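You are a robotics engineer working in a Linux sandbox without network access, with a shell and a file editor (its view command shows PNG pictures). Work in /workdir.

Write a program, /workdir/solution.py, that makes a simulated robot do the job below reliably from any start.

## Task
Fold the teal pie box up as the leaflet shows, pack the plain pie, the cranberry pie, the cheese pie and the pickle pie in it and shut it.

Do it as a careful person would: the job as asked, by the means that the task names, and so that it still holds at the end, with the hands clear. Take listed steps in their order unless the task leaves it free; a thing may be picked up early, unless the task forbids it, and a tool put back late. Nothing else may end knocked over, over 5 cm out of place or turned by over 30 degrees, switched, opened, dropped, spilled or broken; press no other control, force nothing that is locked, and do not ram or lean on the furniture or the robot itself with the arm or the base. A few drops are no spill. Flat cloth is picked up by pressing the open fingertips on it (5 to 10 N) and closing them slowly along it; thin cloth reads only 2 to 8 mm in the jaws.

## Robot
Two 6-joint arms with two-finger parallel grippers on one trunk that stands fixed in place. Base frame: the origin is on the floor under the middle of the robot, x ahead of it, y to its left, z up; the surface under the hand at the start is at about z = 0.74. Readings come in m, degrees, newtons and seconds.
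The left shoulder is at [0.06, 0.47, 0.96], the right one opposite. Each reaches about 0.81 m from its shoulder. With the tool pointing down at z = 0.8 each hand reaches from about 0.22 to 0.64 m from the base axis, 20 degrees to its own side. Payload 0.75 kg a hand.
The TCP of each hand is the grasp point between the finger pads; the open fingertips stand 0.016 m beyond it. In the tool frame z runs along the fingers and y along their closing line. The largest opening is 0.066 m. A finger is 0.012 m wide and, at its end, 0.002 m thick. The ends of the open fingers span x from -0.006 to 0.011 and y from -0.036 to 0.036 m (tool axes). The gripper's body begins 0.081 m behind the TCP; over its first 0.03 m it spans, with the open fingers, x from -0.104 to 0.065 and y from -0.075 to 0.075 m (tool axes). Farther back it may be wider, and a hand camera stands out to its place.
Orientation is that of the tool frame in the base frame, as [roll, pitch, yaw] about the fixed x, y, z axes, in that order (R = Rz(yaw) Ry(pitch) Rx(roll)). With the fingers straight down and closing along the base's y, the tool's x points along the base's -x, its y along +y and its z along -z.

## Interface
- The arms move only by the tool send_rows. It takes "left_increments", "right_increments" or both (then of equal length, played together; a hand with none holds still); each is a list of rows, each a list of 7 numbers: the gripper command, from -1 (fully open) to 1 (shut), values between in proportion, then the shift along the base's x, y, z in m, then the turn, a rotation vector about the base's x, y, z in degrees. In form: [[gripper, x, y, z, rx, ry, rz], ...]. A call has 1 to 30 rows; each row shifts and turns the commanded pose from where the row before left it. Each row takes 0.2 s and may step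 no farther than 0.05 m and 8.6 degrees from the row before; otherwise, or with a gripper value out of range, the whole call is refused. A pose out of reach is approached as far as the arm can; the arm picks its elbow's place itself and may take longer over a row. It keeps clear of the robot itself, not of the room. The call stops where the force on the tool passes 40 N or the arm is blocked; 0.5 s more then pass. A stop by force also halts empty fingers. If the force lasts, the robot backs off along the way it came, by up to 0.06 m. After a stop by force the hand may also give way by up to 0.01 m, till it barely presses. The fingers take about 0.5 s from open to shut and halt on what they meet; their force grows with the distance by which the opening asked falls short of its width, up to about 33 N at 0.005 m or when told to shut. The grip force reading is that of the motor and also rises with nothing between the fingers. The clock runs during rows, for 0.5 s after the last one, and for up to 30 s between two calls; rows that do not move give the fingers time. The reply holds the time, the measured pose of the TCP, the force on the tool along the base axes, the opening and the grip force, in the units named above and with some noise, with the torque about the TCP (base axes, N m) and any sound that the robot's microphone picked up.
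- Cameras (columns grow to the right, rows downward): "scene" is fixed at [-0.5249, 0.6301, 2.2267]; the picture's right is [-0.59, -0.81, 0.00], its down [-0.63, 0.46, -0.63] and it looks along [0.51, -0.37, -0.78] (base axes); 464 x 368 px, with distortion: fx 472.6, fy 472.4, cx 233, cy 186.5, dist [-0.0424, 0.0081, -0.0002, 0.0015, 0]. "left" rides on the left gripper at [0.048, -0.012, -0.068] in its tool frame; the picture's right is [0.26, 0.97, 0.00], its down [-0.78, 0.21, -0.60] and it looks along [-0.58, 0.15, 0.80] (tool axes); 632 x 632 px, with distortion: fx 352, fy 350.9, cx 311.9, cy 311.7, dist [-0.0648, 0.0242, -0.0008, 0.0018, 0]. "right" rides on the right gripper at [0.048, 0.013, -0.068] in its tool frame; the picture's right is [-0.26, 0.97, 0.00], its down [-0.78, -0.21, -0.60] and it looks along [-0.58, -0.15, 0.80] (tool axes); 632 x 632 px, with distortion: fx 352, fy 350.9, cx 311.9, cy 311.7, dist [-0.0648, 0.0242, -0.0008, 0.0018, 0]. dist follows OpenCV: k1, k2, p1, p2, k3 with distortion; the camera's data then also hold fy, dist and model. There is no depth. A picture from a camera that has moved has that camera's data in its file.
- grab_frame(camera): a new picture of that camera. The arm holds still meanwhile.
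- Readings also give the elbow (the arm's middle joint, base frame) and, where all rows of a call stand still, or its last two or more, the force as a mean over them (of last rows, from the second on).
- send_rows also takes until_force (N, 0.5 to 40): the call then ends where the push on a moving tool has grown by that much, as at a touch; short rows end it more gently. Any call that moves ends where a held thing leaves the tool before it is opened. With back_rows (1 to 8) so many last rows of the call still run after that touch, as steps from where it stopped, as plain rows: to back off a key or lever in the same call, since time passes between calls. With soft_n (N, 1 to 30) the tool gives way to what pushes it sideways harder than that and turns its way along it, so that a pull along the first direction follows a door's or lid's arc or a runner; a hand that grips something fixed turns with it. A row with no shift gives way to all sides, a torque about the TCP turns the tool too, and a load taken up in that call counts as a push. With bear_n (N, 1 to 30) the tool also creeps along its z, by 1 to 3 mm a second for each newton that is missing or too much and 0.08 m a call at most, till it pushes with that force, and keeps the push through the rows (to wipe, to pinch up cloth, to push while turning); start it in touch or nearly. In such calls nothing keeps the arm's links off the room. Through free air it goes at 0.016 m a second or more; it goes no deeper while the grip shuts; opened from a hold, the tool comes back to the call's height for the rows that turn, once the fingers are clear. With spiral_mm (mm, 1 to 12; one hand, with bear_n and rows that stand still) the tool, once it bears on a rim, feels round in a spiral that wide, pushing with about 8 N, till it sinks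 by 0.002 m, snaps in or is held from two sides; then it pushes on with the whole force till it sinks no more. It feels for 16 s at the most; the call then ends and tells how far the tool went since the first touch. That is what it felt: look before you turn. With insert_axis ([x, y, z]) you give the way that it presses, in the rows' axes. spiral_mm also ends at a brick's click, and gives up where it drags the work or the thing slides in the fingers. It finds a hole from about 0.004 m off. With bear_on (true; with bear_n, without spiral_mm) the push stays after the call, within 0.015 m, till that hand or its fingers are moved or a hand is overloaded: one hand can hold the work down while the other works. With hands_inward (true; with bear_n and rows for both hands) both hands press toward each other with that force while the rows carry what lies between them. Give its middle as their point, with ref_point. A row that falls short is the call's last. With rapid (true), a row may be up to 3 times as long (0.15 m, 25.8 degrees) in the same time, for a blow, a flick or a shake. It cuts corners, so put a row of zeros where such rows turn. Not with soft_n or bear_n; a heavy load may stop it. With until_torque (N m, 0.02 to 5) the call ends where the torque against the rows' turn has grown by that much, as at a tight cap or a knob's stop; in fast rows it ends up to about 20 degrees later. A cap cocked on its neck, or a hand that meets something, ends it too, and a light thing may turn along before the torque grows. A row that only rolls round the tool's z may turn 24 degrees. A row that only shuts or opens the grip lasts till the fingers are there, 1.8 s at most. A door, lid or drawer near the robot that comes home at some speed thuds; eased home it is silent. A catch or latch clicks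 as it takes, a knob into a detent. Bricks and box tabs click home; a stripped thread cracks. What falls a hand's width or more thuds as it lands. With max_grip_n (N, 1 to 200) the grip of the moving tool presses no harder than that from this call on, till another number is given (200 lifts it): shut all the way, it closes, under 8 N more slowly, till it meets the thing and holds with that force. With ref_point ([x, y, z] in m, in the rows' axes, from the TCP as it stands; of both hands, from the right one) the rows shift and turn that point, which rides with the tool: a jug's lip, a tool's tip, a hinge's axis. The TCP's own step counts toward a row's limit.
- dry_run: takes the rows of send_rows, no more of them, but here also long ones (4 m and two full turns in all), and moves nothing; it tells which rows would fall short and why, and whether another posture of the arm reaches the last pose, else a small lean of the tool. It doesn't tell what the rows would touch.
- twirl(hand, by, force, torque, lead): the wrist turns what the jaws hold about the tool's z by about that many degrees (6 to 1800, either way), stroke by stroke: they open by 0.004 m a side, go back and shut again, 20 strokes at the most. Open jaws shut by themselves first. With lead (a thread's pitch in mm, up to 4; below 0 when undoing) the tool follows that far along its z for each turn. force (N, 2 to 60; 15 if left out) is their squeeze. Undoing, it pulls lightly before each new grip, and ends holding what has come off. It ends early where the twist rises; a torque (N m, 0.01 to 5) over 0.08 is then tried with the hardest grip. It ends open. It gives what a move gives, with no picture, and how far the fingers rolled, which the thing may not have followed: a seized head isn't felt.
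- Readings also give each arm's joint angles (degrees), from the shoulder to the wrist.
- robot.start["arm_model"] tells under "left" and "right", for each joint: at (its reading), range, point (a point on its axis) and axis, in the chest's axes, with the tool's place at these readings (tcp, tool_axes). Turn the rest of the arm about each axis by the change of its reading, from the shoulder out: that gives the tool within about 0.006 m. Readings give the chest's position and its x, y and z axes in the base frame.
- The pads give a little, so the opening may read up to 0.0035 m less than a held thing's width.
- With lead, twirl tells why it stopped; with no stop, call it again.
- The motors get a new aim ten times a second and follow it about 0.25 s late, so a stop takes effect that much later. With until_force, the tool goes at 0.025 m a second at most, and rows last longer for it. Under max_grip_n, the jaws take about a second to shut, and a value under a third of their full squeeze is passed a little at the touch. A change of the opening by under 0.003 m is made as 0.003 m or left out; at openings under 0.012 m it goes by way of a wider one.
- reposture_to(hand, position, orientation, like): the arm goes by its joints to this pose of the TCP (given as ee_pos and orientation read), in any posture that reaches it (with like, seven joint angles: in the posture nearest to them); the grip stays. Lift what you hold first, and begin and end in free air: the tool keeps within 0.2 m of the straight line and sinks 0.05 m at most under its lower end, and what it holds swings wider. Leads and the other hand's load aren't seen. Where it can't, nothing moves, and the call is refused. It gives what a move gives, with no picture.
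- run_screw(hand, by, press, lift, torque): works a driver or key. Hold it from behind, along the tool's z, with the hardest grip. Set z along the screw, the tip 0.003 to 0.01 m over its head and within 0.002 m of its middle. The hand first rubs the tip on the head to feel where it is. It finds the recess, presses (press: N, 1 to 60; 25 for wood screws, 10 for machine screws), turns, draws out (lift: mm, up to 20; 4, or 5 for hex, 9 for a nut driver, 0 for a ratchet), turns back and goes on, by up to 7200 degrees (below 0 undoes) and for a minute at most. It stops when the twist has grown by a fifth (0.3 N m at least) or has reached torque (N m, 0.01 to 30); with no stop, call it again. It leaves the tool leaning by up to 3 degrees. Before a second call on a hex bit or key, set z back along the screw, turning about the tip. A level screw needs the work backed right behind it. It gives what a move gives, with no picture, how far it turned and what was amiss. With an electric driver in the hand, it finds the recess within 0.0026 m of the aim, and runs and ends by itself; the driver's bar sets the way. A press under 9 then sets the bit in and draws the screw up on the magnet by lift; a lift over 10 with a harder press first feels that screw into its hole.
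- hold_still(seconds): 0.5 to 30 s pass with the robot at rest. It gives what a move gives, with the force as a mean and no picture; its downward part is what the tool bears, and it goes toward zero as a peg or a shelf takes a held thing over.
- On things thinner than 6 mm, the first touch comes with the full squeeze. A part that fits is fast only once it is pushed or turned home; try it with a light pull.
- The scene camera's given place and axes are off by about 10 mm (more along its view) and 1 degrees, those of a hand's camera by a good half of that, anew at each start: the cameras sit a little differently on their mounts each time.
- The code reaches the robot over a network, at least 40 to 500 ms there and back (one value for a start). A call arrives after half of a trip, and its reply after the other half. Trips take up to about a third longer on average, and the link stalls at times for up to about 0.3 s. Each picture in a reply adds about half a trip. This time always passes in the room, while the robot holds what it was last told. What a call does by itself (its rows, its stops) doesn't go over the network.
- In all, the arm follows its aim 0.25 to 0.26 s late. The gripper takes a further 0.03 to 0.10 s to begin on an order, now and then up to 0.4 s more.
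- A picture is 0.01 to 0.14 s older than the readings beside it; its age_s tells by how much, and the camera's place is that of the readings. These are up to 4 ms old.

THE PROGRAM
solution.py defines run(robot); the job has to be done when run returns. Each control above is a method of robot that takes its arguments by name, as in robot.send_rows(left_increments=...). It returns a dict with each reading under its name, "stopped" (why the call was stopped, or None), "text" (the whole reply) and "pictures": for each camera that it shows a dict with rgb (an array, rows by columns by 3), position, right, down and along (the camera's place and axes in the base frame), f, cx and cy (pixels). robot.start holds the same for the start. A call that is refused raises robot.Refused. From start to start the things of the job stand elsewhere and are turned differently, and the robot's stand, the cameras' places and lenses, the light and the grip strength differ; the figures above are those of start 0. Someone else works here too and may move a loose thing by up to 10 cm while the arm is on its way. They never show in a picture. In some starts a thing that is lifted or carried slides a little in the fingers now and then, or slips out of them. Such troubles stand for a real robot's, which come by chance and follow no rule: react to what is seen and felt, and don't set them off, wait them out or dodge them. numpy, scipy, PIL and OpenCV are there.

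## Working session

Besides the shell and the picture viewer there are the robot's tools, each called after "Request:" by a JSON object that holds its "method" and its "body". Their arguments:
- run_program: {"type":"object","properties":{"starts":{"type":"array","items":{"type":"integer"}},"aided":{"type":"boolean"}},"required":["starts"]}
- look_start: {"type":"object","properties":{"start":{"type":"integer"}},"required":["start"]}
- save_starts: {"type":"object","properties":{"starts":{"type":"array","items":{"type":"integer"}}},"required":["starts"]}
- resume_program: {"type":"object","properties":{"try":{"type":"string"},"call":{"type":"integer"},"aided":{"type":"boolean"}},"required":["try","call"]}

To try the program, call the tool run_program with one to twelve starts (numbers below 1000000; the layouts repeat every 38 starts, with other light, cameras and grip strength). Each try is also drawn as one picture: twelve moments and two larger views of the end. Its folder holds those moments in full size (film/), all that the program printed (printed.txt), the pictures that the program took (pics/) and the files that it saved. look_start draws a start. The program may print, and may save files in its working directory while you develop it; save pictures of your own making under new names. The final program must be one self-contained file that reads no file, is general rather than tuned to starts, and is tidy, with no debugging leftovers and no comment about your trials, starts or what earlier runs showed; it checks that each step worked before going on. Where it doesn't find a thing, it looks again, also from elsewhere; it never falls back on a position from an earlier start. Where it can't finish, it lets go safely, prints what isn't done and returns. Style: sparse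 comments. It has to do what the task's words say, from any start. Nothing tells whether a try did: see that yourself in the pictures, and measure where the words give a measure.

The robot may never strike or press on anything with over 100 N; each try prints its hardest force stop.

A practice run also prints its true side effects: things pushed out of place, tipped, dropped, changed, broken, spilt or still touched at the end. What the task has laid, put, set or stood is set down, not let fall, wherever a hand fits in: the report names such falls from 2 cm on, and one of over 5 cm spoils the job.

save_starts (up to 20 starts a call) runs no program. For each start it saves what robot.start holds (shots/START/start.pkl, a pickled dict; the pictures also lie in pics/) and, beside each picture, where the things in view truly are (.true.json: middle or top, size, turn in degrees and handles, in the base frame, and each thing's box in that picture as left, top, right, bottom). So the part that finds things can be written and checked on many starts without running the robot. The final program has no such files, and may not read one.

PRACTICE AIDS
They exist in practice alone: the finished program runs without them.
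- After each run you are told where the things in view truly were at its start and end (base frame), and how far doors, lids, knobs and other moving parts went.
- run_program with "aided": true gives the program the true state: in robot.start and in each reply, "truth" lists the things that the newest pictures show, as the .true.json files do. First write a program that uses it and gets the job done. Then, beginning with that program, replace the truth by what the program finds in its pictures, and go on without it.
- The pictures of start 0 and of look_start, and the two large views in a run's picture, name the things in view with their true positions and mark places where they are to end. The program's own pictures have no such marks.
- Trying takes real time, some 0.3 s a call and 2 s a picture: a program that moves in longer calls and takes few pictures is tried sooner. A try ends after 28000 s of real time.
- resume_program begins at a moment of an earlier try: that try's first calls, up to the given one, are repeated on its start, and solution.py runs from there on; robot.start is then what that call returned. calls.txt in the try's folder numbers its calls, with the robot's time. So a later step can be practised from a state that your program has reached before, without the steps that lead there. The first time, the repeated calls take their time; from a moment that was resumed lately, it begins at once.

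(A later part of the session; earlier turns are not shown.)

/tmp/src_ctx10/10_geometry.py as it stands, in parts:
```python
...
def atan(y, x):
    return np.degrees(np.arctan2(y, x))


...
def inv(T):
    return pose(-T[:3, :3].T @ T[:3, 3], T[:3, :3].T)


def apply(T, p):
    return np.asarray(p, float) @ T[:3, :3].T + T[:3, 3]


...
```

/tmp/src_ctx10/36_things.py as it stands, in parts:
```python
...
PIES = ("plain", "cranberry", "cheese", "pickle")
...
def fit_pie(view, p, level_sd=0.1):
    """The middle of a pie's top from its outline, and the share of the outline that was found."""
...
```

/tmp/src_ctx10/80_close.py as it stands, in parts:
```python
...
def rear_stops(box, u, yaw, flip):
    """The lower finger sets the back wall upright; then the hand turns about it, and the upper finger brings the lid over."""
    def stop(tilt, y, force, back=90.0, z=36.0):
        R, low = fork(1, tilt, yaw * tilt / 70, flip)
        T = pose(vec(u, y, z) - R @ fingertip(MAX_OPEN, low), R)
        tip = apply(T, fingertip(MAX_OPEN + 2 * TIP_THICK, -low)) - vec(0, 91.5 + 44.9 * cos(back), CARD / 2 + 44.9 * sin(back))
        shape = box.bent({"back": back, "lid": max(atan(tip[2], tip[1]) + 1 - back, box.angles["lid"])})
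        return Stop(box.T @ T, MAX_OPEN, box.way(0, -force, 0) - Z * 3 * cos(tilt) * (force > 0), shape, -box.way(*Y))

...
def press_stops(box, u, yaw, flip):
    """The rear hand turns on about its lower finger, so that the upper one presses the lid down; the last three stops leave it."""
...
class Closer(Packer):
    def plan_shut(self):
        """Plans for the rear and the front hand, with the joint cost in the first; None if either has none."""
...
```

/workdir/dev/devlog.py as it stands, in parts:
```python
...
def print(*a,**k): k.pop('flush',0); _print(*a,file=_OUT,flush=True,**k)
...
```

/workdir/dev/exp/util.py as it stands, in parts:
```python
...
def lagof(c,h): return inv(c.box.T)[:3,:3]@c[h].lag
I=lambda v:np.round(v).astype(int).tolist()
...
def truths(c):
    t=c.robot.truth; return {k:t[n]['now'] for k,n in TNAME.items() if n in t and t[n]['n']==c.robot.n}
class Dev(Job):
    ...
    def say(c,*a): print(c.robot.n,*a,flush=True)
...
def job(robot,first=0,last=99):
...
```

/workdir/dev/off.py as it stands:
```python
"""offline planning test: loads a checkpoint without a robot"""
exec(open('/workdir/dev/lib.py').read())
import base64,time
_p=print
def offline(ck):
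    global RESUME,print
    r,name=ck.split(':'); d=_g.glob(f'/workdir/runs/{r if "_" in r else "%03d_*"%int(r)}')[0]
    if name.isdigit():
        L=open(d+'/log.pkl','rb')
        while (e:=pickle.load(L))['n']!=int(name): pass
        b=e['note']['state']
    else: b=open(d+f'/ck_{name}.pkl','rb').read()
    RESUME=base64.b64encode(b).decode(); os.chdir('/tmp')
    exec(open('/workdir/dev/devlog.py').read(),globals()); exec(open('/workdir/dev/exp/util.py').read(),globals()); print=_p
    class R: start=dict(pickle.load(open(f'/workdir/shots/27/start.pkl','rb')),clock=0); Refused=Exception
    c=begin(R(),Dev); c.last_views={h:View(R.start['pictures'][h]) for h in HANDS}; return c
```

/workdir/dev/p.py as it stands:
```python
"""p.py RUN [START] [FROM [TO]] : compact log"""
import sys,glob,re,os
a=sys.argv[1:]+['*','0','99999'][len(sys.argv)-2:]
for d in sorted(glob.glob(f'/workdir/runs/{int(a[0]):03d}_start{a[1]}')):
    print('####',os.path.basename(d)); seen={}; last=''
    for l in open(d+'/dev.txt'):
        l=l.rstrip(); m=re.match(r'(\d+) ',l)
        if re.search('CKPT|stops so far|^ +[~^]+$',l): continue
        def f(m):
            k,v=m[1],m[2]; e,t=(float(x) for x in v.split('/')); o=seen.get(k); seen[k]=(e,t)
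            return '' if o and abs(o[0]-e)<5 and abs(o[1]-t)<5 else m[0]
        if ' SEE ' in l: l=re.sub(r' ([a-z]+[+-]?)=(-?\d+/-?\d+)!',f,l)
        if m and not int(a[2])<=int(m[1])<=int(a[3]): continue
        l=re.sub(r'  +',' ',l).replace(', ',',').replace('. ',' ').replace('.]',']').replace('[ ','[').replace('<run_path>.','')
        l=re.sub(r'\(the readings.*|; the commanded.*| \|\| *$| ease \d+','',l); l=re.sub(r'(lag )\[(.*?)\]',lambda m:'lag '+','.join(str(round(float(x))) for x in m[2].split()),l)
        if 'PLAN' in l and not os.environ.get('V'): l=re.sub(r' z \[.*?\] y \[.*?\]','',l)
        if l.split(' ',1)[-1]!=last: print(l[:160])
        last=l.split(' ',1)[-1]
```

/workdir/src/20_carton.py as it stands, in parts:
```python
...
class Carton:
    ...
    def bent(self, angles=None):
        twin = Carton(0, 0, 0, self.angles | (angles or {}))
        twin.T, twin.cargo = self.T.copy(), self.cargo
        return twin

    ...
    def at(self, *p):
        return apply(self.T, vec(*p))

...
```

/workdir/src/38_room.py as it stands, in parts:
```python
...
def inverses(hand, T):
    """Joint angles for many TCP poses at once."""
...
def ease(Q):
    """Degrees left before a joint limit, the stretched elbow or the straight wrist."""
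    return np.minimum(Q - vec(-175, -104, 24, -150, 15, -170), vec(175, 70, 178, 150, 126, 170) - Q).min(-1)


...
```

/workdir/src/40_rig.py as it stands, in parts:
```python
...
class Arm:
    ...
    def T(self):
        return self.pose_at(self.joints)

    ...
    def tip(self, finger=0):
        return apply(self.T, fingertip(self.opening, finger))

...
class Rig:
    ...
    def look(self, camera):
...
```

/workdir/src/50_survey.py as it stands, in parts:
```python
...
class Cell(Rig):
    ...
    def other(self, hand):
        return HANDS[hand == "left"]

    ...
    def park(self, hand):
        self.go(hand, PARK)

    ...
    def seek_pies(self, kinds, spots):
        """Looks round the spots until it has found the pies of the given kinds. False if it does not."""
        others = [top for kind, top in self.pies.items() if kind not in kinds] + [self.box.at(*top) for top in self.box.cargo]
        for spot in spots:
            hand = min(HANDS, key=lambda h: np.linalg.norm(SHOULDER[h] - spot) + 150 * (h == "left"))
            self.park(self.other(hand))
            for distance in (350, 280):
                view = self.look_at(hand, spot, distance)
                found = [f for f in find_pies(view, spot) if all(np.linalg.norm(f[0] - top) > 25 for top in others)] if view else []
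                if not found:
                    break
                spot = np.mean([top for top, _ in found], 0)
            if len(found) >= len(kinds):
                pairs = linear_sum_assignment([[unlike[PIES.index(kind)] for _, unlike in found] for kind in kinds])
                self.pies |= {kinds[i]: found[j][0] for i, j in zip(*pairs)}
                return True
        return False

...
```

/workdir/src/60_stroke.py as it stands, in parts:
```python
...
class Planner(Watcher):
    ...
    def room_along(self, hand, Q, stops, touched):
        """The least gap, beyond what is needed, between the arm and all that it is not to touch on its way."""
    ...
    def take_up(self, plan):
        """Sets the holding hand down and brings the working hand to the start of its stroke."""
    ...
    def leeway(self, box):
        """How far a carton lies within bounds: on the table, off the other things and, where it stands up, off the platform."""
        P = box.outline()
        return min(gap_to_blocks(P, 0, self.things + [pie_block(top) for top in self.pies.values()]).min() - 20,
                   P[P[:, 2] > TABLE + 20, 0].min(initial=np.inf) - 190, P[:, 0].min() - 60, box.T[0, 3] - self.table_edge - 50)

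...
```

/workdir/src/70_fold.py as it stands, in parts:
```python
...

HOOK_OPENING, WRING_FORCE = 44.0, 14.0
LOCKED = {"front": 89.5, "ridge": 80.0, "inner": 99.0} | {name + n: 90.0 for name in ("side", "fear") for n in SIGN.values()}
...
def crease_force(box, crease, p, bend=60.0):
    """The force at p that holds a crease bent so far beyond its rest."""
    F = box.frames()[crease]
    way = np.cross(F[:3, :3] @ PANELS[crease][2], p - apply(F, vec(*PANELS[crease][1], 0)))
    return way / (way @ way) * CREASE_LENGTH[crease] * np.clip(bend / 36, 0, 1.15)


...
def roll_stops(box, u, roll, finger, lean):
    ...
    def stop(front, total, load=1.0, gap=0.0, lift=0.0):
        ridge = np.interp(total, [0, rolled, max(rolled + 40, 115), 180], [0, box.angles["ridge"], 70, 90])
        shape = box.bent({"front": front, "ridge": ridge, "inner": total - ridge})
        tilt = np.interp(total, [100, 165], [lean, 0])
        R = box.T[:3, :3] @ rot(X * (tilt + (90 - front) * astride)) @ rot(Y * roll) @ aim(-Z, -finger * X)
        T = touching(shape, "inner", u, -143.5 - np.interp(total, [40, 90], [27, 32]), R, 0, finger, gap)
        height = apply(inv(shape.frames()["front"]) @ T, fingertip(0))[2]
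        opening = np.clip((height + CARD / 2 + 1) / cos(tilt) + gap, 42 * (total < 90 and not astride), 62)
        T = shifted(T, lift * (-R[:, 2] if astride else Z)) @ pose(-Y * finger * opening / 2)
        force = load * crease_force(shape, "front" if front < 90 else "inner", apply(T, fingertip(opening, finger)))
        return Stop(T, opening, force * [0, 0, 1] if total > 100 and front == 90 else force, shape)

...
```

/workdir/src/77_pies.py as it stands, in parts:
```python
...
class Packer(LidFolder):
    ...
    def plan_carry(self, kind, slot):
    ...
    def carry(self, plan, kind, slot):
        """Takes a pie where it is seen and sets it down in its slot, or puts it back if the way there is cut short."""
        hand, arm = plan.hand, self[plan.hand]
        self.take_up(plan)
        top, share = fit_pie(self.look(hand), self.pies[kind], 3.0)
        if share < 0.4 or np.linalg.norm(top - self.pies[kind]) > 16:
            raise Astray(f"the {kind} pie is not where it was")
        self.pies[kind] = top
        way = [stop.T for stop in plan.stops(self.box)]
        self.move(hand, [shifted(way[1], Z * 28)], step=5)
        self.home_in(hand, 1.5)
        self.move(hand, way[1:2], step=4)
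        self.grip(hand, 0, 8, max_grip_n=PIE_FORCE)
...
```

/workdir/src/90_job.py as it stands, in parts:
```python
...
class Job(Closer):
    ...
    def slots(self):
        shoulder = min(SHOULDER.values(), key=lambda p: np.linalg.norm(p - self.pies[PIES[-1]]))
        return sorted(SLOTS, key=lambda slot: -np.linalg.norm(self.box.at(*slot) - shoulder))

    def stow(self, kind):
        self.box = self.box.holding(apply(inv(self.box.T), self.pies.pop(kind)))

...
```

View /workdir/runs/073_start12/film.png

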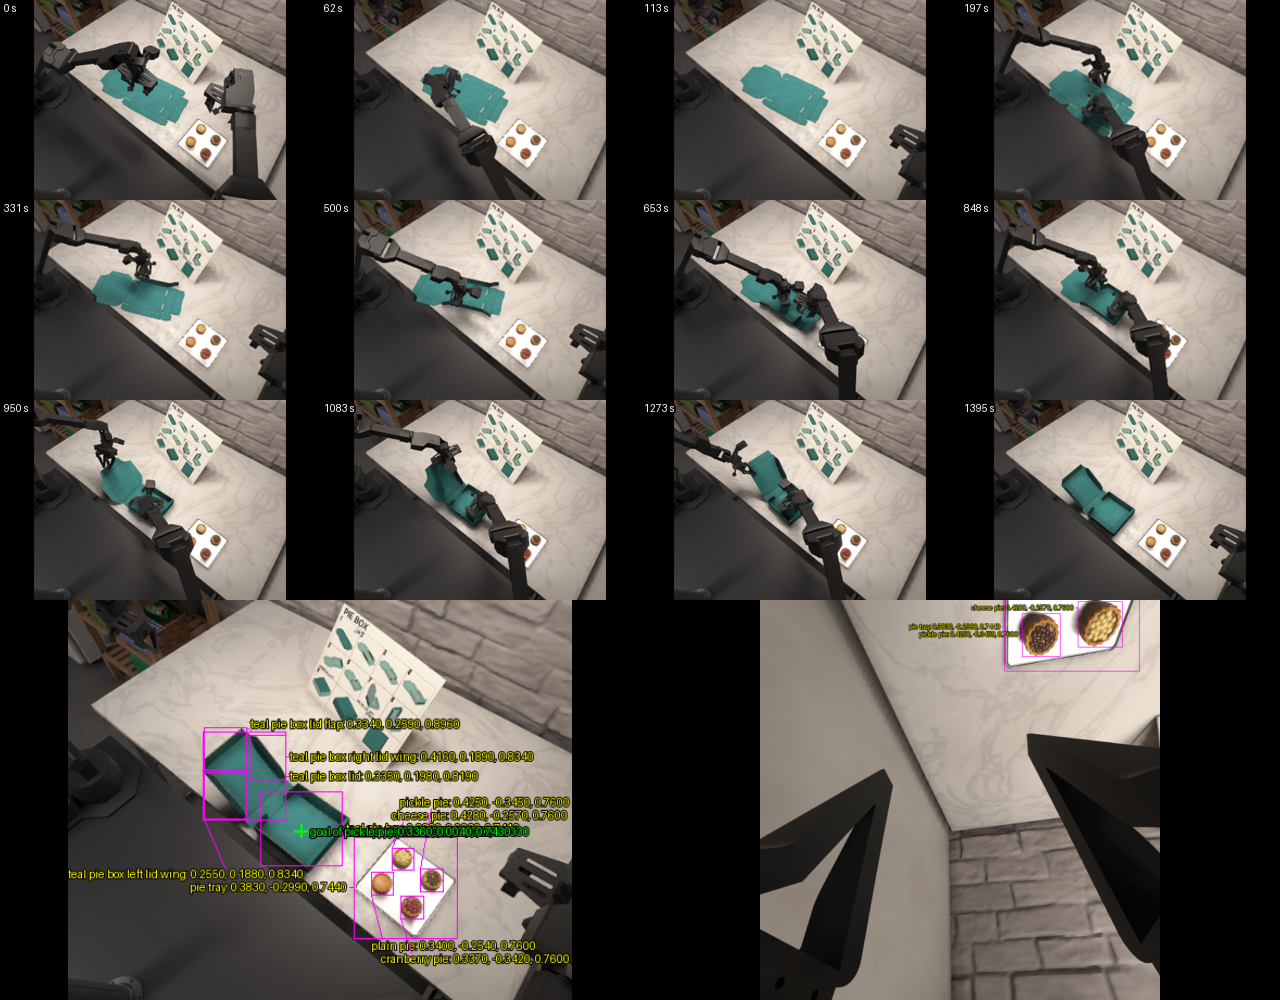

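```bash
cd /workdir && cat > /tmp/t1.py <<'E'
exec(open('/workdir/dev/off.py').read())
c=offline('073_start12:448')
print(c.box.T[:2,3],c.box.yaw,{k:round(v) for k,v in c.box.angles.items()})
t=time.time(); p=c.plan_shut(); print('shut',p and p.cost,time.time()-t)
for back in (26,30,34,38,42):
    b=c.box; c.box=b.bent({'back':back})
    p=c.plan_shut(); print(back,'shut',p and p.cost); c.box=b
for kind,slot in zip(PIES,c.slots()):
    t=time.time(); p=c.plan_carry(kind,slot); print(kind,slot,p and (p.cost,p.hand),time.time()-t)
    c.pies[kind]=c.box.at(*slot); c.stow(kind)
c=offline('073_start12:448')
stops=rear_stops(c.box,0,0,1)+press_stops(c.box,0,0,1)
for flip in (1,-1):
  stops=rear_stops(c.box,0,0,flip)+press_stops(c.box,0,0,flip)
  Q=inverses('left',np.array([s.T for s in stops])); print(ease(Q).round())
  print([round(c.room_along('left',[q],[s],['back','lid'])) for q,s in zip(Q,stops)])
print([I(apply(inv(c.box.T),s.T[:3,3])) for s in stops[:8]])
E
python3 /tmp/t1.py
```

```text
[340.   0.] 6.964852796535375e-15 {'front': 87, 'ridge': 80, 'inner': 99, 'back': 26, 'lid': 18, 'flap': 55, 'side+': 90, 'fear+': 90, 'bear+': 81, 'wing+': 95, 'side-': 88, 'fear-': 90, 'bear-': 81, 'wing-': 99}
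shut 0.6205153254766254 0.3145885467529297
26 shut 0.6133394401751566
30 shut 0.527589524085414
34 shut 0.4591146773413822
38 shut 0.44697785891703407
42 shut 0.44697785891703407
plain [36.  38.  34.7] (np.float64(3.3643108537851325), 'right') 1.2433743476867676
cranberry [-36.   38.   34.7] (np.float64(2.817355397553423), 'right') 1.440636396408081
cheese [ 36.  -34.   34.7] (np.float64(2.7790073322849973), 'right') 1.5258851051330566
pickle [-36.  -34.   34.7] (np.float64(2.409732831077079), 'right') 1.6129415035247803
[37. 37. 37. 36. 35. 34. 32. 23. 16.  1. -3.  3.  3.  3.  3.  3.  3. 11. 18. 21. 24. 26. 27. 31. 33. 31. 30. 16.]
[8, 3, 26, 26, 26, 23, 23, 23, 22, 22, 22, 22, 22, 22, 22, 22, 22, 22, 22, 22, 22, 22, 22, 22, 22, 24, 37, 81]
[37. 37. 36. 36. 35. 33. 32. 23. 17. 14. 14. 15. 15. 15. 15. 15. 15. 17. 19. 21. 24. 26. 27. 32. 33. 32. 31. 27.]
[8, 3, 26, 26, 26, 22, 22, 21, 21, 21, 21, 21, 21, 21, 21, 21, 21, 21, 21, 21, 21, 21, 21, 21, 21, 23, 37, 81]
[[3, 258, 73], [3, 240, 73], [3, 204, 73], [3, 168, 73], [3, 132, 73], [3, 95, 73], [3, 90, 73], [3, 85, 72]]
```

```bash
cd /workdir && cat > /tmp/t1.py <<'E'
exec(open('/workdir/dev/off.py').read())
for ck in ('073_start12:449','073_start3:465','073_start8:493','073_start20:461','073_start31:515'):
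  c=offline(ck)
  print(ck,c.box.T[:2,3],round(c.box.yaw),{k:round(v) for k,v in c.box.angles.items()}, round(c.leeway(c.box)),c.table_edge)
  t=time.time(); p=c.plan_shut(); print('shut',p and p.cost)
  for flip in (1,-1):
    stops=rear_stops(c.box,0,0,flip)+press_stops(c.box,0,0,flip)
    Q=inverses('left',np.array([s.T for s in stops])); print(ease(Q).min().round(),[round(c.room_along('left',[q],[s],['back','lid'])) for q,s in zip(Q,stops)][:8])
  for kind,slot in zip(PIES,c.slots()):
    t=time.time(); p=c.plan_carry(kind,slot); print(' ',kind,I(c.pies[kind]),slot,p and (round(p.cost,2),p.hand))
    c.pies[kind]=c.box.at(*slot); c.stow(kind)
E
python3 /tmp/t1.py
```

```text
073_start12:449 [342.    0.5] 0 {'front': 88, 'ridge': 81, 'inner': 99, 'back': 25, 'lid': 18, 'flap': 55, 'side+': 90, 'fear+': 90, 'bear+': 82, 'wing+': 93, 'side-': 88, 'fear-': 90, 'bear-': 81, 'wing-': 99} 57 235.0
shut None
-3.0 [5, -2, 26, 26, 26, 23, 23, 23]
14.0 [5, -2, 26, 26, 26, 22, 22, 22]
  plain [343, -258, 775] [36.  38.  34.7] (np.float64(3.38), 'right')
  cranberry [338, -344, 775] [-36.   38.   34.7] (np.float64(2.84), 'right')
  cheese [430, -261, 775] [ 36.  -34.   34.7] (np.float64(2.76), 'right')
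  pickle [426, -349, 775] [-36.  -34.   34.7] (np.float64(2.43), 'right')
073_start3:465 [381.3  56.1] 1 {'front': 90, 'ridge': 80, 'inner': 99, 'back': 25, 'lid': 17, 'flap': 58, 'side+': 92, 'fear+': 90, 'bear+': 81, 'wing+': 94, 'side-': 88, 'fear-': 90, 'bear-': 79, 'wing-': 97} 46 285.0
shut None
-8.0 [5, -3, 26, 26, 26, 23, 23, 23]
18.0 [5, -3, 26, 26, 26, 21, 21, 20]
  plain [412, -345, 775] [36.  38.  34.7] (np.float64(4.48), 'right')
  cranberry [469, -411, 775] [-36.   38.   34.7] (np.float64(4.56), 'right')
  cheese [477, -286, 775] [ 36.  -34.   34.7] (np.float64(4.48), 'right')
  pickle [535, -353, 775] [-36.  -34.   34.7] (np.float64(3.08), 'right')
073_start8:493 [385.5  41.6] 0 {'front': 91, 'ridge': 80, 'inner': 99, 'back': 26, 'lid': 17, 'flap': 59, 'side+': 92, 'fear+': 90, 'bear+': 82, 'wing+': 101, 'side-': 88, 'fear-': 90, 'bear-': 79, 'wing-': 91} 18 29.235290871539206
shut None
-10.0 [6, -1, 26, 26, 26, 23, 23, 22]
19.0 [6, -1, 26, 20, 24, 21, 21, 20]
  plain [373, -303, 775] [36.  38.  34.7] (np.float64(4.33), 'right')
  cranberry [288, -287, 775] [-36.   38.   34.7] (np.float64(4.32), 'right')
  cheese [359, -388, 775] [ 36.  -34.   34.7] (np.float64(4.21), 'right')
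  pickle [273, -374, 775] [-36.  -34.   34.7] (np.float64(3.41), 'right')
073_start20:461 [385.7  40.3] -8 {'front': 91, 'ridge': 81, 'inner': 99, 'back': 26, 'lid': 16, 'flap': 58, 'side+': 91, 'fear+': 90, 'bear+': 81, 'wing+': 97, 'side-': 89, 'fear-': 90, 'bear-': 82, 'wing-': 98} 90 240.0
shut None
-10.0 [5, -1, 26, 26, 26, 23, 23, 23]
26.0 [5, -1, 26, 26, 26, 21, 21, 21]
  plain [417, -320, 775] [36.  38.  34.7] (np.float64(4.32), 'right')
  cranberry [403, -233, 775] [-36.   38.   34.7] (np.float64(4.36), 'right')
  cheese [332, -335, 775] [ 36.  -34.   34.7] (np.float64(4.28), 'right')
  pickle [316, -248, 775] [-36.  -34.   34.7] (np.float64(3.01), 'right')
073_start31:515 [399.  -19.9] 8 {'front': 90, 'ridge': 81, 'inner': 99, 'back': 25, 'lid': 18, 'flap': 57, 'side+': 93, 'fear+': 90, 'bear+': 81, 'wing+': 96, 'side-': 88, 'fear-': 90, 'bear-': 85, 'wing-': 94} 5 328.9993211142306
shut None
-7.0 [6, -1, 26, 26, 26, 22, 22, 22]
12.0 [6, -1, 26, 26, 26, 20, 20, 20]
  plain [579, -144, 775] [36.  38.  34.7] (np.float64(3.6), 'right')
  cranberry [502, -183, 775] [ 36.  -34.   34.7] (np.float64(3.04), 'right')
  cheese [621, -224, 775] [-36.   38.   34.7] (np.float64(3.64), 'right')
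  pickle [541, -262, 775] [-36.  -34.   34.7] (np.float64(2.67), 'right')
```

```bash
cd /workdir && cat dev/calls.py | head -30; for s in 0 3 8 12 16 20 27 31; do echo "## $s"; python3 dev/p.py 73 $s | awk '/front wall is not locked/{f=1} /bear. ear is not in/{f=0} f' | grep -E "drive|PLAN|heard" | head -n 9 | cut -c1-110; done
```

```text
"""calls.py RUN START FROM TO : tips in the believed box frame, goal-tip lag and force"""
exec(open('/workdir/dev/lib.py').read())
np.set_printoptions(precision=0,suppress=True)
d=f'/workdir/runs/{int(sys.argv[1]):03d}_start{sys.argv[2]}'; a,b=int(sys.argv[3]),int(sys.argv[4]); hands=sys.argv[5:] or HANDS
f=open(d+'/log.pkl','rb'); I=lambda v:' '.join(f'{x:.0f}' for x in v)
while True:
    try: e=pickle.load(f)
    except EOFError: break
    if e['n']>b: break
    if e['n']<a or 'left_ee_pos' not in e['reply']: continue
    st=pickle.loads(e['note']['state']); B=inv(st['box'][0]); out=[]
    for h in hands:
        A=Arm(h,e['reply']); j=A.joints,A.opening,A.force; A.__dict__.update(st['arms'][h]); A.joints,A.opening,A.force=j
        if np.abs(A.aimed-PARK).max()>1: out.append(f"{h[0]} tip {I(apply(B,A.tip(A.finger)))} o{A.opening:.0f} xz{A.T[2,0]*100:.0f},{A.T[2,1]*100:.0f} lag {I(B[:3,:3]@A.lag)} push {I(B[:3,:3]@A.push)} F {I(B[:3,:3]@A.force)}")
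    print(e["n"]," | ".join(out),(e["reply"]["stopped"] or "")[:60])
## 0
177 PLAN 1.23 r-1 at [5,-175,22] hold [3,27]
193 drive False lag 20,-29,-3 front=1 ridge=-1 inner=-1 box=388,40,0
200 PLAN 1.07 r-1 at [5,-175,21] hold [3,27]
213 drive False lag 23,-28,2 front=0 ridge=6 inner=34 box=387,41,0
221 PLAN 0.82 r-1 at [4,-166,42] hold [2,36]
250 PLAN 1.03 r+1 at [3,-167,72] hold [2,56]
290 PLAN 0.78 r+1 at [3,-119,54] hold [2,56]
319 PLAN 1.53 r+1 at [3,-120,54] hold [2,56]
348 PLAN 0.83 r+1 at [3,-118,56] hold [2,56]
## 3
187 PLAN 1.16 r-1 at [4,-177,23] hold [-6,29]
205 drive True lag 7,-10,-1 front=1 ridge=-1 inner=-1 box=442,5,-23
213 PLAN 1.37 r+1 at [-7,-176,22] hold [-6,29]
226 drive True lag 10,-13,-2 front=0 ridge=1 inner=1 box=440,6,-23
233 PLAN 0.84 r-1 at [4,-176,23] hold [-6,29]
247 drive True lag 7,-10,-1 side-=86 side+=86 fear-=82 front=41 ridge=14 inner=11
254 PLAN 0.97 r-1 at [7,-168,41] hold [-2,33]
280 PLAN 1.09 r+1 at [3,-183,60] hold [-2,55]
307 ! heard: click,click
## 8
226 PLAN 0.96 r-1 at [1,-176,23] hold [0,32]
245 drive False lag 18,-30,-1 ridge=34 inner=4 box=364,42,9
251 PLAN 0.82 r-1 at [2,-166,42] hold [-6,31]
279 PLAN 1.08 r+1 at [3,-173,67] hold [2,78]
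306 ! heard: click,click
## 12
207 PLAN 1.20 r-1 at [-1,-174,21] hold [3,27]
224 drive False lag 20,-24,0 ridge=34 inner=-1 box=380,44,2
230 PLAN 0.79 r-1 at [4,-167,39] hold [2,36]
260 PLAN 0.96 r+1 at [3,-173,68] hold [2,56]
286 ! heard: click,click
## 16
243 PLAN 1.37 r-1 at [3,-177,24] hold [0,32]
258 drive False lag 24,-30,-4
264 PLAN 1.43 r+1 at [-1,-176,23] hold [0,32]
278 drive False lag 28,-28,1 ridge=8 inner=28 box=412,95,-1
285 PLAN 0.92 r-1 at [2,-167,40] hold [1,36]
317 PLAN 0.27 l+0 at [-92,27,37]
327 PLAN 0.95 r+1 at [3,-167,72] hold [2,56]
351 PLAN 0.68 r-1 at [-3,-152,79] hold [2,56]
367 PLAN 0.67 r-1 at [-3,-149,81] hold [2,56]
## 20
220 PLAN 1.24 r-1 at [5,-175,22] hold [3,27]
240 drive False lag 21,-25,2 ridge=32 inner=2 box=379,42,0
249 PLAN 0.80 r-1 at [4,-167,39] hold [2,36]
277 PLAN 0.98 r+1 at [3,-171,70] hold [2,56]
305 ! heard: click,click
## 27
199 PLAN 1.18 r-1 at [-1,-174,21] hold [-2,31]
218 drive False lag 21,-24,0 front=1 ridge=31 inner=4 box=383,46,1
225 PLAN 0.80 r-1 at [4,-166,42] hold [3,35]
253 PLAN 1.05 r+1 at [3,-171,70] hold [2,56]
279 ! heard: click,click
## 31
226 PLAN 1.21 r-1 at [-1,-174,21] hold [1,32]
239 drive False lag 19,-27,-4 box=376,82,1
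249 PLAN 1.26 r+1 at [-1,-176,24] hold [1,32]
262 drive False lag 24,-26,0 ridge=27 inner=2
269 PLAN 0.78 r-1 at [4,-169,36] hold [3,35]
305 PLAN 0.26 l+0 at [-92,27,37]
316 PLAN 0.89 r-1 at [-3,-177,66] hold [1,56]
342 ! heard: click,click
```

```bash
cd /workdir && python3 dev/calls.py 73 0 184 193 right; echo; python3 dev/calls.py 73 0 204 213 right; echo; python3 dev/calls.py 73 12 214 224 right; echo;  python3 dev/calls.py 73 3 194 205 right; echo; python3 dev/calls.py 73 3 236 247 right; echo; python3 dev/calls.py 73 16 251 258 right; echo; python3 dev/calls.py 73 16 269 278 right
```

```text
185 r tip -6 -194 37 o44 xz38,27 lag -1 0 1 push 0 0 0 F 3 3 -1 
187 r tip -4 -194 6 o44 xz38,27 lag -0 1 -3 push 0 0 -3 F -8 -7 15 
188 r tip -4 -193 6 o45 xz40,26 lag -1 7 -3 push 0 1 -2 F -10 -12 12 
189 r tip -3 -185 6 o46 xz38,28 lag -1 -2 -4 push 0 11 -2 F -5 -17 6 
190 r tip -3 -185 11 o46 xz38,28 lag -1 -1 1 push -0 11 -1 F 2 -12 -5 
191 r tip -4 -182 22 o46 xz38,28 lag -1 -0 1 push -0 11 -2 F -1 -14 -2 
192 r tip -24 -148 37 o44 xz37,31 lag 20 -29 -3 push -0 11 -3 F -1 1 -3 

204 r tip -5 -194 6 o45 xz40,26 lag 0 8 -3 push 0 1 -2 F -9 -14 14 
205 r tip -4 -185 6 o46 xz38,28 lag -0 -2 -3 push 0 12 -2 F -1 -15 6 
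206 r tip -4 -185 8 o46 xz38,28 lag -0 -1 3 push 0 12 -1 F 4 -11 -4 
207 r tip -4 -183 20 o46 xz38,28 lag -0 1 3 push -0 12 -2 F 0 -15 -2 
208 r tip -4 -178 32 o46 xz38,28 lag -0 -1 0 push -0 12 -3 F -1 -13 0 
209 r tip -4 -166 43 o45 xz36,30 lag -0 -9 -5 push 0 12 -3 F 2 -8 2 
210 r tip -4 -153 49 o44 xz36,31 lag -0 -13 -8 push 0 11 -4 F -1 -11 11 
211 r tip -4 -145 51 o44 xz35,31 lag 0 -14 -5 push 0 11 -5 F -0 -7 7 
212 r tip -27 -126 49 o44 xz37,30 lag 23 -28 2 push -0 11 -6 F -5 -5 1 

214 r tip -5 -195 2 o44 xz12,21 lag 3 3 -1 push 0 0 -3 F -2 -5 16 
215 r tip -4 -192 2 o45 xz13,20 lag 1 6 -1 push 0 1 -2 F -8 -10 10 
216 r tip -3 -186 2 o46 xz12,22 lag 1 -1 -1 push 0 11 -2 F -5 -17 1 
217 r tip -3 -185 8 o46 xz12,22 lag 1 -1 3 push 0 11 -1 F 2 -13 -5 
218 r tip -3 -182 24 o46 xz12,22 lag 1 -1 -1 push 0 11 -2 F -1 -13 -2 
219 r tip -3 -178 31 o46 xz11,22 lag 0 -1 -0 push -0 11 -3 F -0 -13 0 
220 r tip -3 -163 44 o45 xz9,24 lag 0 -10 -5 push 0 11 -3 F 2 -6 1 
221 r tip -3 -151 50 o44 xz9,24 lag 1 -13 -8 push -0 10 -4 F -1 -8 9 
222 r tip -4 -143 52 o44 xz9,25 lag 1 -13 -6 push -0 10 -5 F -1 -8 6 
223 r tip -23 -126 50 o44 xz11,24 lag 20 -24 0 push -0 10 -6 F -4 -3 1 

195 r tip -4 -194 5 o44 xz33,33 lag -0 1 -2 push 0 0 -3 F -3 -8 12 
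196 r tip -4 -193 5 o45 xz35,32 lag -1 7 -2 push 0 1 -2 F -6 -16 16 
197 r tip -4 -185 5 o46 xz33,34 lag -1 -2 -3 push 0 11 -2 F -3 -17 2 
198 r tip -4 -184 13 o45 xz33,33 lag -0 -2 -0 push -0 11 -1 F -0 -11 -3 
199 r tip -4 -182 21 o46 xz33,33 lag -1 -0 1 push -0 11 -2 F -1 -13 -3 
200 r tip -13 -163 38 o44 xz32,36 lag 9 -14 -5 push 0 11 -2 F 1 0 -4 
201 r tip -12 -153 41 o44 xz32,36 lag 8 -13 -4 push -0 11 -3 F -2 -5 1 
202 r tip -11 -149 46 o44 xz32,35 lag 7 -12 -3 push 0 10 -4 F 1 2 -3 
203 r tip -12 -144 51 o44 xz32,35 lag 8 -12 -2 push 0 10 -5 F -1 -2 -2 
204 r tip -12 -139 55 o44 xz32,35 lag 7 -10 -1 push 0 10 -6 F -2 -4 1 

237 r tip -5 -192 5 o44 xz33,34 lag 1 -1 -2 push 0 0 -3 F -1 -5 12 
238 r tip -5 -191 4 o45 xz34,32 lag 0 5 -2 push 0 1 -2 F -6 -15 14 
239 r tip -4 -185 5 o47 xz33,33 lag -1 -2 -3 push 0 13 -2 F -3 -21 1 
240 r tip -4 -184 11 o46 xz33,33 lag -0 -2 2 push 0 13 -1 F 1 -16 -4 
241 r tip -6 -169 30 o45 xz31,36 lag 1 -11 -6 push 0 13 -2 F -0 -8 -1 
242 r tip -10 -157 34 o45 xz31,37 lag 6 -13 -4 push -0 13 -3 F -2 -8 2 
243 r tip -11 -152 40 o45 xz31,36 lag 6 -13 -3 push 0 12 -4 F 1 -3 -4 
244 r tip -11 -148 45 o45 xz31,36 lag 6 -11 -1 push 0 12 -6 F 1 -3 -4 
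245 r tip -11 -142 51 o45 xz31,36 lag 6 -10 -2 push 0 11 -7 F -2 -8 1 
246 r tip -11 -137 54 o45 xz32,35 lag 7 -10 -1 push -0 11 -8 F -3 -8 2 

252 r tip -4 -194 6 o44 xz28,37 lag -1 1 -3 push 0 0 -3 F -4 -5 12 
253 r tip -3 -191 5 o45 xz30,36 lag -2 6 -3 push -0 1 -2 F -9 -11 11 
254 r tip -3 -186 5 o47 xz28,38 lag -2 -1 -4 push -0 11 -2 F 1 -15 3 
255 r tip -3 -185 11 o47 xz29,38 lag -1 -1 1 push 0 11 -1 F 1 -12 -4 
256 r tip -3 -183 23 o46 xz29,38 lag -1 -0 -0 push 0 11 -2 F -0 -13 -2 
257 r tip -29 -149 35 o44 xz28,41 lag 24 -30 -4 push 0 11 -3 F -1 1 -3 

269 r tip -4 -191 6 o45 xz-39,-26 lag -0 5 -4 push -0 1 -2 F -8 -10 11 
270 r tip -5 -185 6 o47 xz-38,-28 lag 1 -2 -4 push -0 12 -2 F -3 -17 2 
271 r tip -5 -185 10 o47 xz-39,-28 lag 1 -2 1 push 0 12 -1 F 2 -13 -4 
272 r tip -5 -184 20 o47 xz-39,-28 lag 1 0 2 push -0 12 -2 F -1 -15 -2 
273 r tip -5 -179 32 o47 xz-38,-28 lag 1 -2 -1 push 0 12 -3 F 0 -14 0 
274 r tip -5 -171 41 o46 xz-38,-29 lag 1 -5 -3 push -0 12 -3 F -2 -15 6 
275 r tip -5 -158 49 o45 xz-36,-30 lag 1 -10 -6 push -0 11 -4 F -2 -12 6 
276 r tip -7 -146 52 o44 xz-36,-31 lag 3 -14 -6 push 0 11 -5 F 4 -3 6 
277 r tip -33 -126 49 o44 xz-38,-30 lag 28 -28 1 push -0 11 -6 F -7 -6 1 
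```

```bash
cd /workdir && cp -r src /tmp/src_ctx11 && python3 - <<'E'
import re
def sub(f,a,b):
    s=open(f).read(); assert a in s,(f,a); open(f,'w').write(s.replace(a,b))
sub('src/70_fold.py',"""-143.5 - np.interp(total, [40, 90], [27, 32]), R, 0, finger, gap)""","""-143.5 - np.interp(total, [110, 147], [REACH, 32]), R, 0, finger, gap)""")
sub('src/70_fold.py',"""crease_force(shape, "front" if front < 90 else "inner", apply""","""crease_force(shape, "front" if front < 90 else "ridge", apply""")
sub('src/70_fold.py',"HOOK_OPENING, WRING_FORCE = 44.0, 14.0","HOOK_OPENING, WRING_FORCE, REACH = 44.0, 14.0, 12.0")
sub('src/80_close.py',"""max(atan(tip[2], tip[1]) + 1 - back, box.angles["lid"])})""","""max(max(atan(tip[2], tip[1]) + 1, 52 * (force > 0 or y < far)) - back, box.angles["lid"])})""")
sub('src/77_pies.py',"""        self.take_up(plan)
        top, share = fit_pie(self.look(hand), self.pies[kind], 3.0)""","""        self.park(self.other(hand))
        self.take_up(plan)
        top, share = fit_pie(self.look(hand), self.pies[kind], 3.0)""")
E
cat > dev/exp/roll.py <<'E'
QUICK=0
class Dev(Dev):
    def stroke(c,hand,stops,**k):
        super().stroke(hand,stops,**k)
        if c.verbose and len(stops)==1 and 'max_grip_n' not in k:
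            c.look('scene'); t=truths(c); a=stops[0].box.angles if stops[0].box else {}
            c.say('   ',' '.join(f"{n[0]} {a.get(n,0):.0f}/{t.get(n,np.nan):.0f}" for n in ('front','ridge','inner')),'tip',I(apply(inv(c.box.T),c[hand].tip(c[hand].finger))),'lag',I(lagof(c,hand)),'push',I(c.box.T[:3,:3].T@c[hand].push),'o',round(c[hand].opening))
def run(robot):
    Dev.verbose=True
    job(robot,3,3)
E
python3 dev/build.py roll 073_start0:251; grep -n "^25[0-2]" runs/073_start0/calls.txt | cut -c1-100
```

```text
resume /workdir/runs/073_start0 call 251
250:250 658.0 s grab_frame
251:251 670.1 s send_rows
252:252 671.5 s send_rows
```

Request:
{"method": "resume_program", "body": {"try": "073_start0", "call": 251, "aided": true}}

```text
start 0: the program ran to its end; ended at 1138 s after 216 calls; force stops 0; side effects: none; picture: runs/074_start0/film.png
truly, at the start (base frame, m): teal pie box middle [0.44, 0.121, 0.741], turned 34.0 degrees; plain pie middle [0.435, -0.241, 0.76], turned 179.0 degrees; teal pie box inside top [0.439, 0.122, 0.743], turned 34.0 degrees; cranberry pie middle [0.347, -0.239, 0.76], turned -141.0 degrees; cheese pie middle [0.433, -0.329, 0.76], turned -101.0 degrees; pickle pie middle [0.345, -0.327, 0.76], turned -61.0 degrees; pie tray middle [0.39, -0.284, 0.744], turned 179.0 degrees; teal pie box left side middle [0.349, 0.06, 0.741], turned to 0.0 degrees (shut 90.0, open 0.0); teal pie box left back ear middle [0.286, 0.154, 0.741], turned to 0.0 degrees (shut 90.0, open 0.0); teal pie box left front ear middle [0.414, -0.037, 0.741], turned to -0.0 degrees (shut 90.0, open 0.0); teal pie box back wall middle [0.376, 0.216, 0.741], turned to -0.0 degrees (shut 90.0, open 0.0); teal pie box front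 wall middle [0.503, 0.026, 0.741], turned to -0.0 degrees (shut 90.0, open 0.0); teal pie box wall top middle [0.518, 0.004, 0.741], turned to -0.0 degrees (shut 90.0, open 0.0); teal pie box left lid wing middle [0.231, 0.253, 0.741], turned to 0.0 degrees (shut 90.0, open 0.0); teal pie box inner wall middle [0.532, -0.017, 0.741], turned to 0.0 degrees (shut 90.0, open 0.0); teal pie box lid middle [0.315, 0.306, 0.741], turned to -0.0 degrees (shut 90.0, open 0.0)
truly, at the end (base frame, m): teal pie box middle [0.383, 0.046, 0.741], turned 0.0 degrees; plain pie middle [0.435, -0.241, 0.76], turned 179.0 degrees; teal pie box inside top [0.383, 0.047, 0.743], turned 0.0 degrees; cranberry pie middle [0.347, -0.239, 0.76], turned -141.0 degrees; cheese pie middle [0.433, -0.329, 0.76], turned -101.0 degrees; pickle pie middle [0.345, -0.327, 0.76], turned -61.0 degrees; pie tray middle [0.39, -0.284, 0.744], turned 179.0 degrees; teal pie box lid middle [0.383, 0.269, 0.741], turned to 0.0 degrees (shut 90.0, open 0.0); teal pie box left lid wing middle [0.283, 0.272, 0.742], turned to 0.0 degrees (shut 90.0, open 0.0); teal pie box right lid wing middle [0.482, 0.272, 0.742], turned to 0.2 degrees (shut 90.0, open 0.0)
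truly, parts that move: teal pie box left side turns from 90 (shut) to 0 (open) degrees: 0 at the start, 0 to 154.3 on the way, 83.1 at the end; teal pie box left back ear turns from 90 (shut) to 0 (open) degrees: 0 at the start, -58.3 to 0 on the way, -32.2 at the end; teal pie box left front ear turns from 90 (shut) to 0 (open) degrees: -0 at the start, -54.5 to 139.4 on the way, 82.4 at the end; teal pie box back wall turns from 90 (shut) to 0 (open) degrees: -0 at the start, -0 to -0 on the way, -0 at the end; teal pie box front wall turns from 90 (shut) to 0 (open) degrees: -0 at the start, -0.1 to 92 on the way, 52.7 at the end; teal pie box wall top turns from 90 (shut) to 0 (open) degrees: -0 at the start, -0.7 to 21.1 on the way, 10.7 at the end; teal pie box left lid wing turns from 90 (shut) to 0 (open) degrees: 0 at the start, 0 to 0 on the way, 0 at the end; teal pie box inner wall turns from 90 (shut) to 0 (open) degrees: 0 at the start, -0.6 to 116 on the way, 64.4 at the end
```

```bash
cd /workdir; python3 dev/p.py 74 0 | cut -c1-170 | head -n 60
```

```text
#### 074_start0
253 == the front wall is not locked
253 PLAN 1.03 r+1 at [3,-167,57] hold [2,56]Traceback (most recent call last):
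  File "/workdir/dev/p.py", line 15, in <module>
    l=re.sub(r'\(the readings.*|; the commanded.*| \|\| *$| ease \d+','',l); l=re.sub(r'(lag )\[(.*?)\]',lambda m:'lag '+','.join(str(round(float(x))) for x in m[2].split()),l)
                                                                               ~~~~~~^^^^^^^^^^^^^^^^^^^^^^^^^^^^^^^^^^^^^^^^^^^^^^^^^^^^^^^^^^^^^^^^^^^^^^^^^^^^^^^^^^^^^^^^^^^
    return _compile(pattern, flags).sub(repl, string, count)
           ~~~~~~~~~~~~~~~~~~~~~~~~~~~~^^^^^^^^^^^^^^^^^^^^^
  File "/workdir/dev/p.py", line 15, in <lambda>
    l=re.sub(r'\(the readings.*|; the commanded.*| \|\| *$| ease \d+','',l); l=re.sub(r'(lag )\[(.*?)\]',lambda m:'lag '+','.join(str(round(float(x))) for x in m[2].split()),l)
                                                                                                                         ~~~~~~~~^^^^^^^^^^^^^^^^^^^^^^^^^^^^^^^^^^^^^^^^^^^^
  File "/workdir/dev/p.py", line 15, in <genexpr>
    l=re.sub(r'\(the readings.*|; the commanded.*| \|\| *$| ease \d+','',l); l=re.sub(r'(lag )\[(.*?)\]',lambda m:'lag '+','.join(str(round(float(x))) for x in m[2].split()),l)
                                                                                                                                            ~~~~~^^^
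ValueError: could not convert string to float: '-1,0,0'
```

```bash
cd /workdir && sed -i "s/for x in m\[2\].split()),l)/for x in m[2].replace(',',' ').split()),l)/" dev/p.py && python3 dev/p.py 74 0 | cut -c1-150 | head -n 56; tail -n 2 runs/074_start0/dev.txt
```

```text
#### 074_start0
253 == the front wall is not locked
253 PLAN 1.03 r+1 at [3,-167,57] hold [2,56]
262 f 43/46 r 34/7 i 10/34 tip [1,-133,50] lag -1,0,0 push [0,0,0] o 42
264 f 59/64 r 36/7 i 12/34 tip [1,-114,60] lag -1,-1,-1 push [0,1,0] o 42
266 f 74/84 r 38/nan i 14/34 tip [1,-94,63] lag -1,-2,-1 push [0,2,0] o 42
268 f 90/nan r 40/nan i 16/49 tip [1,-77,62] lag -1,-1,-3 push [0,3,-1] o 42
270 f 90/nan r 48/nan i 23/62 tip [1,-75,58] lag -1,-1,-2 push [0,6,-9] o 42
272 f 90/nan r 53/nan i 29/67 tip [1,-74,57] lag -1,0,-3 push [0,4,-10] o 42
274 f 90/nan r 59/nan i 34/78 tip [1,-74,53] lag -1,1,-2 push [0,3,-11] o 22
276 f 90/nan r 64/nan i 39/96 tip [1,-75,49] lag -1,2,-1 push [0,0,-11] o 23
278 f 90/nan r 70/nan i 45/105 tip [1,-74,45] lag -1,3,-2 push [0,0,-10] o 23
280 f 90/nan r 73/nan i 52/110 tip [0,-68,39] lag 0,0,-1 push [0,0,-7] o 27
282 f 90/nan r 77/nan i 60/113 tip [0,-66,34] lag 0,-1,-4 push [0,0,-6] o 27
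284 f 90/nan r 80/nan i 67/116 tip [1,-65,29] lag -1,-2,-7 push [0,0,-4] o 28
292 SEE r [385,45] 1 front=48/52 ridge=54/10! inner=23/64! || side-=85 side+=85 fear-=84 fear+=83 bear-=-32 box=386,43,0
292 PLAN 1.24 r+1 at [3,-142,56] hold [2,56]
297 f 48/55 r 54/11 i 23/69 tip [1,-114,54] lag -1,-1,-2 push [0,0,0] o 20
299 f 62/70 r 56/13 i 26/72 tip [1,-99,58] lag -1,-2,-3 push [0,1,0] o 20
301 f 76/84 r 57/13 i 28/72 tip [1,-83,59] lag -1,-4,-4 push [0,2,0] o 20
303 f 90/91 r 59/15 i 31/80 tip [0,-71,55] lag 0,-3,-4 push [0,4,-1] o 20
305 f 90/89 r 65/15 i 40/91 tip [0,-72,52] lag 0,-2,-5 push [0,0,-11] o 20
307 f 90/90 r 69/15 i 45/89 tip [0,-69,52] lag 0,-3,-7 push [0,0,-10] o 22
314 SEE r [385,46] 1 front=48/52 ridge=42/11! inner=36/64!
314 PLAN 1.24 r+1 at [3,-142,57] hold [2,56]
319 f 49/54 r 42/11 i 36/71 tip [1,-114,54] lag -1,0,-1 push [0,0,0] o 19
321 f 63/68 r 45/12 i 38/72 tip [1,-100,59] lag -1,-2,-3 push [0,1,0] o 19
323 f 76/80 r 48/13 i 39/77 tip [1,-84,59] lag -1,-4,-3 push [0,2,0] o 19
325 f 90/91 r 51/15 i 40/79 tip [1,-72,55] lag -1,-2,-4 push [0,4,-1] o 20
327 f 90/89 r 62/15 i 45/92 tip [1,-74,52] lag -1,0,-4 push [0,0,-11] o 19
329 f 90/89 r 67/15 i 47/89 tip [1,-70,52] lag -1,-1,-8 push [0,0,-10] o 23
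336 SEE r [385,46] 1 front=49/52 || side+=84 box=385,43,0
336 PLAN 1.95 r+1 at [3,-142,57] hold [2,56]
341 f 49/55 r 40/11 i 38/69 tip [2,-115,53] lag -2,0,-1 push [0,0,0] o 19
343 f 63/70 r 44/12 i 39/72 tip [1,-99,58] lag -1,-2,-2 push [0,1,0] o 19
345 f 76/83 r 47/12 i 40/72 tip [1,-84,59] lag -1,-4,-3 push [0,2,0] o 19
347 f 90/91 r 50/15 i 41/79 tip [1,-72,55] lag -1,-3,-3 push [0,4,-1] o 19
349 f 90/90 r 61/15 i 45/92 tip [1,-73,52] lag -1,-1,-4 push [0,0,-11] o 19
351 f 90/90 r 67/15 i 47/88 tip [1,-69,52] lag -1,-3,-8 push [0,0,-10] o 23
358 SEE r [385,47] 1 front=51/52 ridge=27/11! inner=49/64! || box=385,44,0
358 PLAN 0.84 r+1 at [3,-142,55] hold [2,56]
361 moved r [2.1 3.6] 0.1
364 f 51/57 r 27/11 i 49/72 tip [2,-116,55] lag -2,1,-1 push [0,0,0] o 18
366 f 64/70 r 32/13 i 49/73 tip [2,-102,59] lag -2,0,-2 push [0,1,0] o 18
368 f 77/84 r 37/12 i 48/73 tip [1,-87,59] lag -1,-2,-3 push [0,2,0] o 18
370 f 90/91 r 41/13 i 48/76 tip [2,-75,57] lag -2,0,-3 push [0,4,-1] o 22
372 f 90/91 r 57/13 i 47/79 tip [2,-75,56] lag -2,1,-7 push [0,0,-11] o 22
381 SEE r [385,47] 1 front=51/52 ridge=20/11! inner=57/64! || fear-=83
381 PLAN 0.76 r+1 at [3,-142,56] hold [2,56]
383 moved r [1.5 4.1] 0.2
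386 f 51/56 r 20/11 i 57/73 tip [2,-116,55] lag -2,1,-2 push [0,0,0] o 18
388 f 64/69 r 25/12 i 56/72 tip [1,-101,59] lag -1,-1,-3 push [0,1,0] o 18
390 f 77/85 r 31/12 i 55/69 tip [1,-86,60] lag -1,-3,-4 push [0,2,0] o 18
392 f 90/92 r 36/13 i 53/76 tip [1,-76,56] lag -1,0,-3 push [0,4,-1] o 20
394 f 90/92 r 55/12 i 50/76 tip [1,-74,57] lag -1,1,-8 push [0,0,-11] o 22
401 SEE r [385,48] 1 front=52/52 || side-=84 fear+=82 box=385,45,0
462 FAILED locking the front wall Trouble('the front wall is not locked')
467 END box=383,46,0 real 774
```

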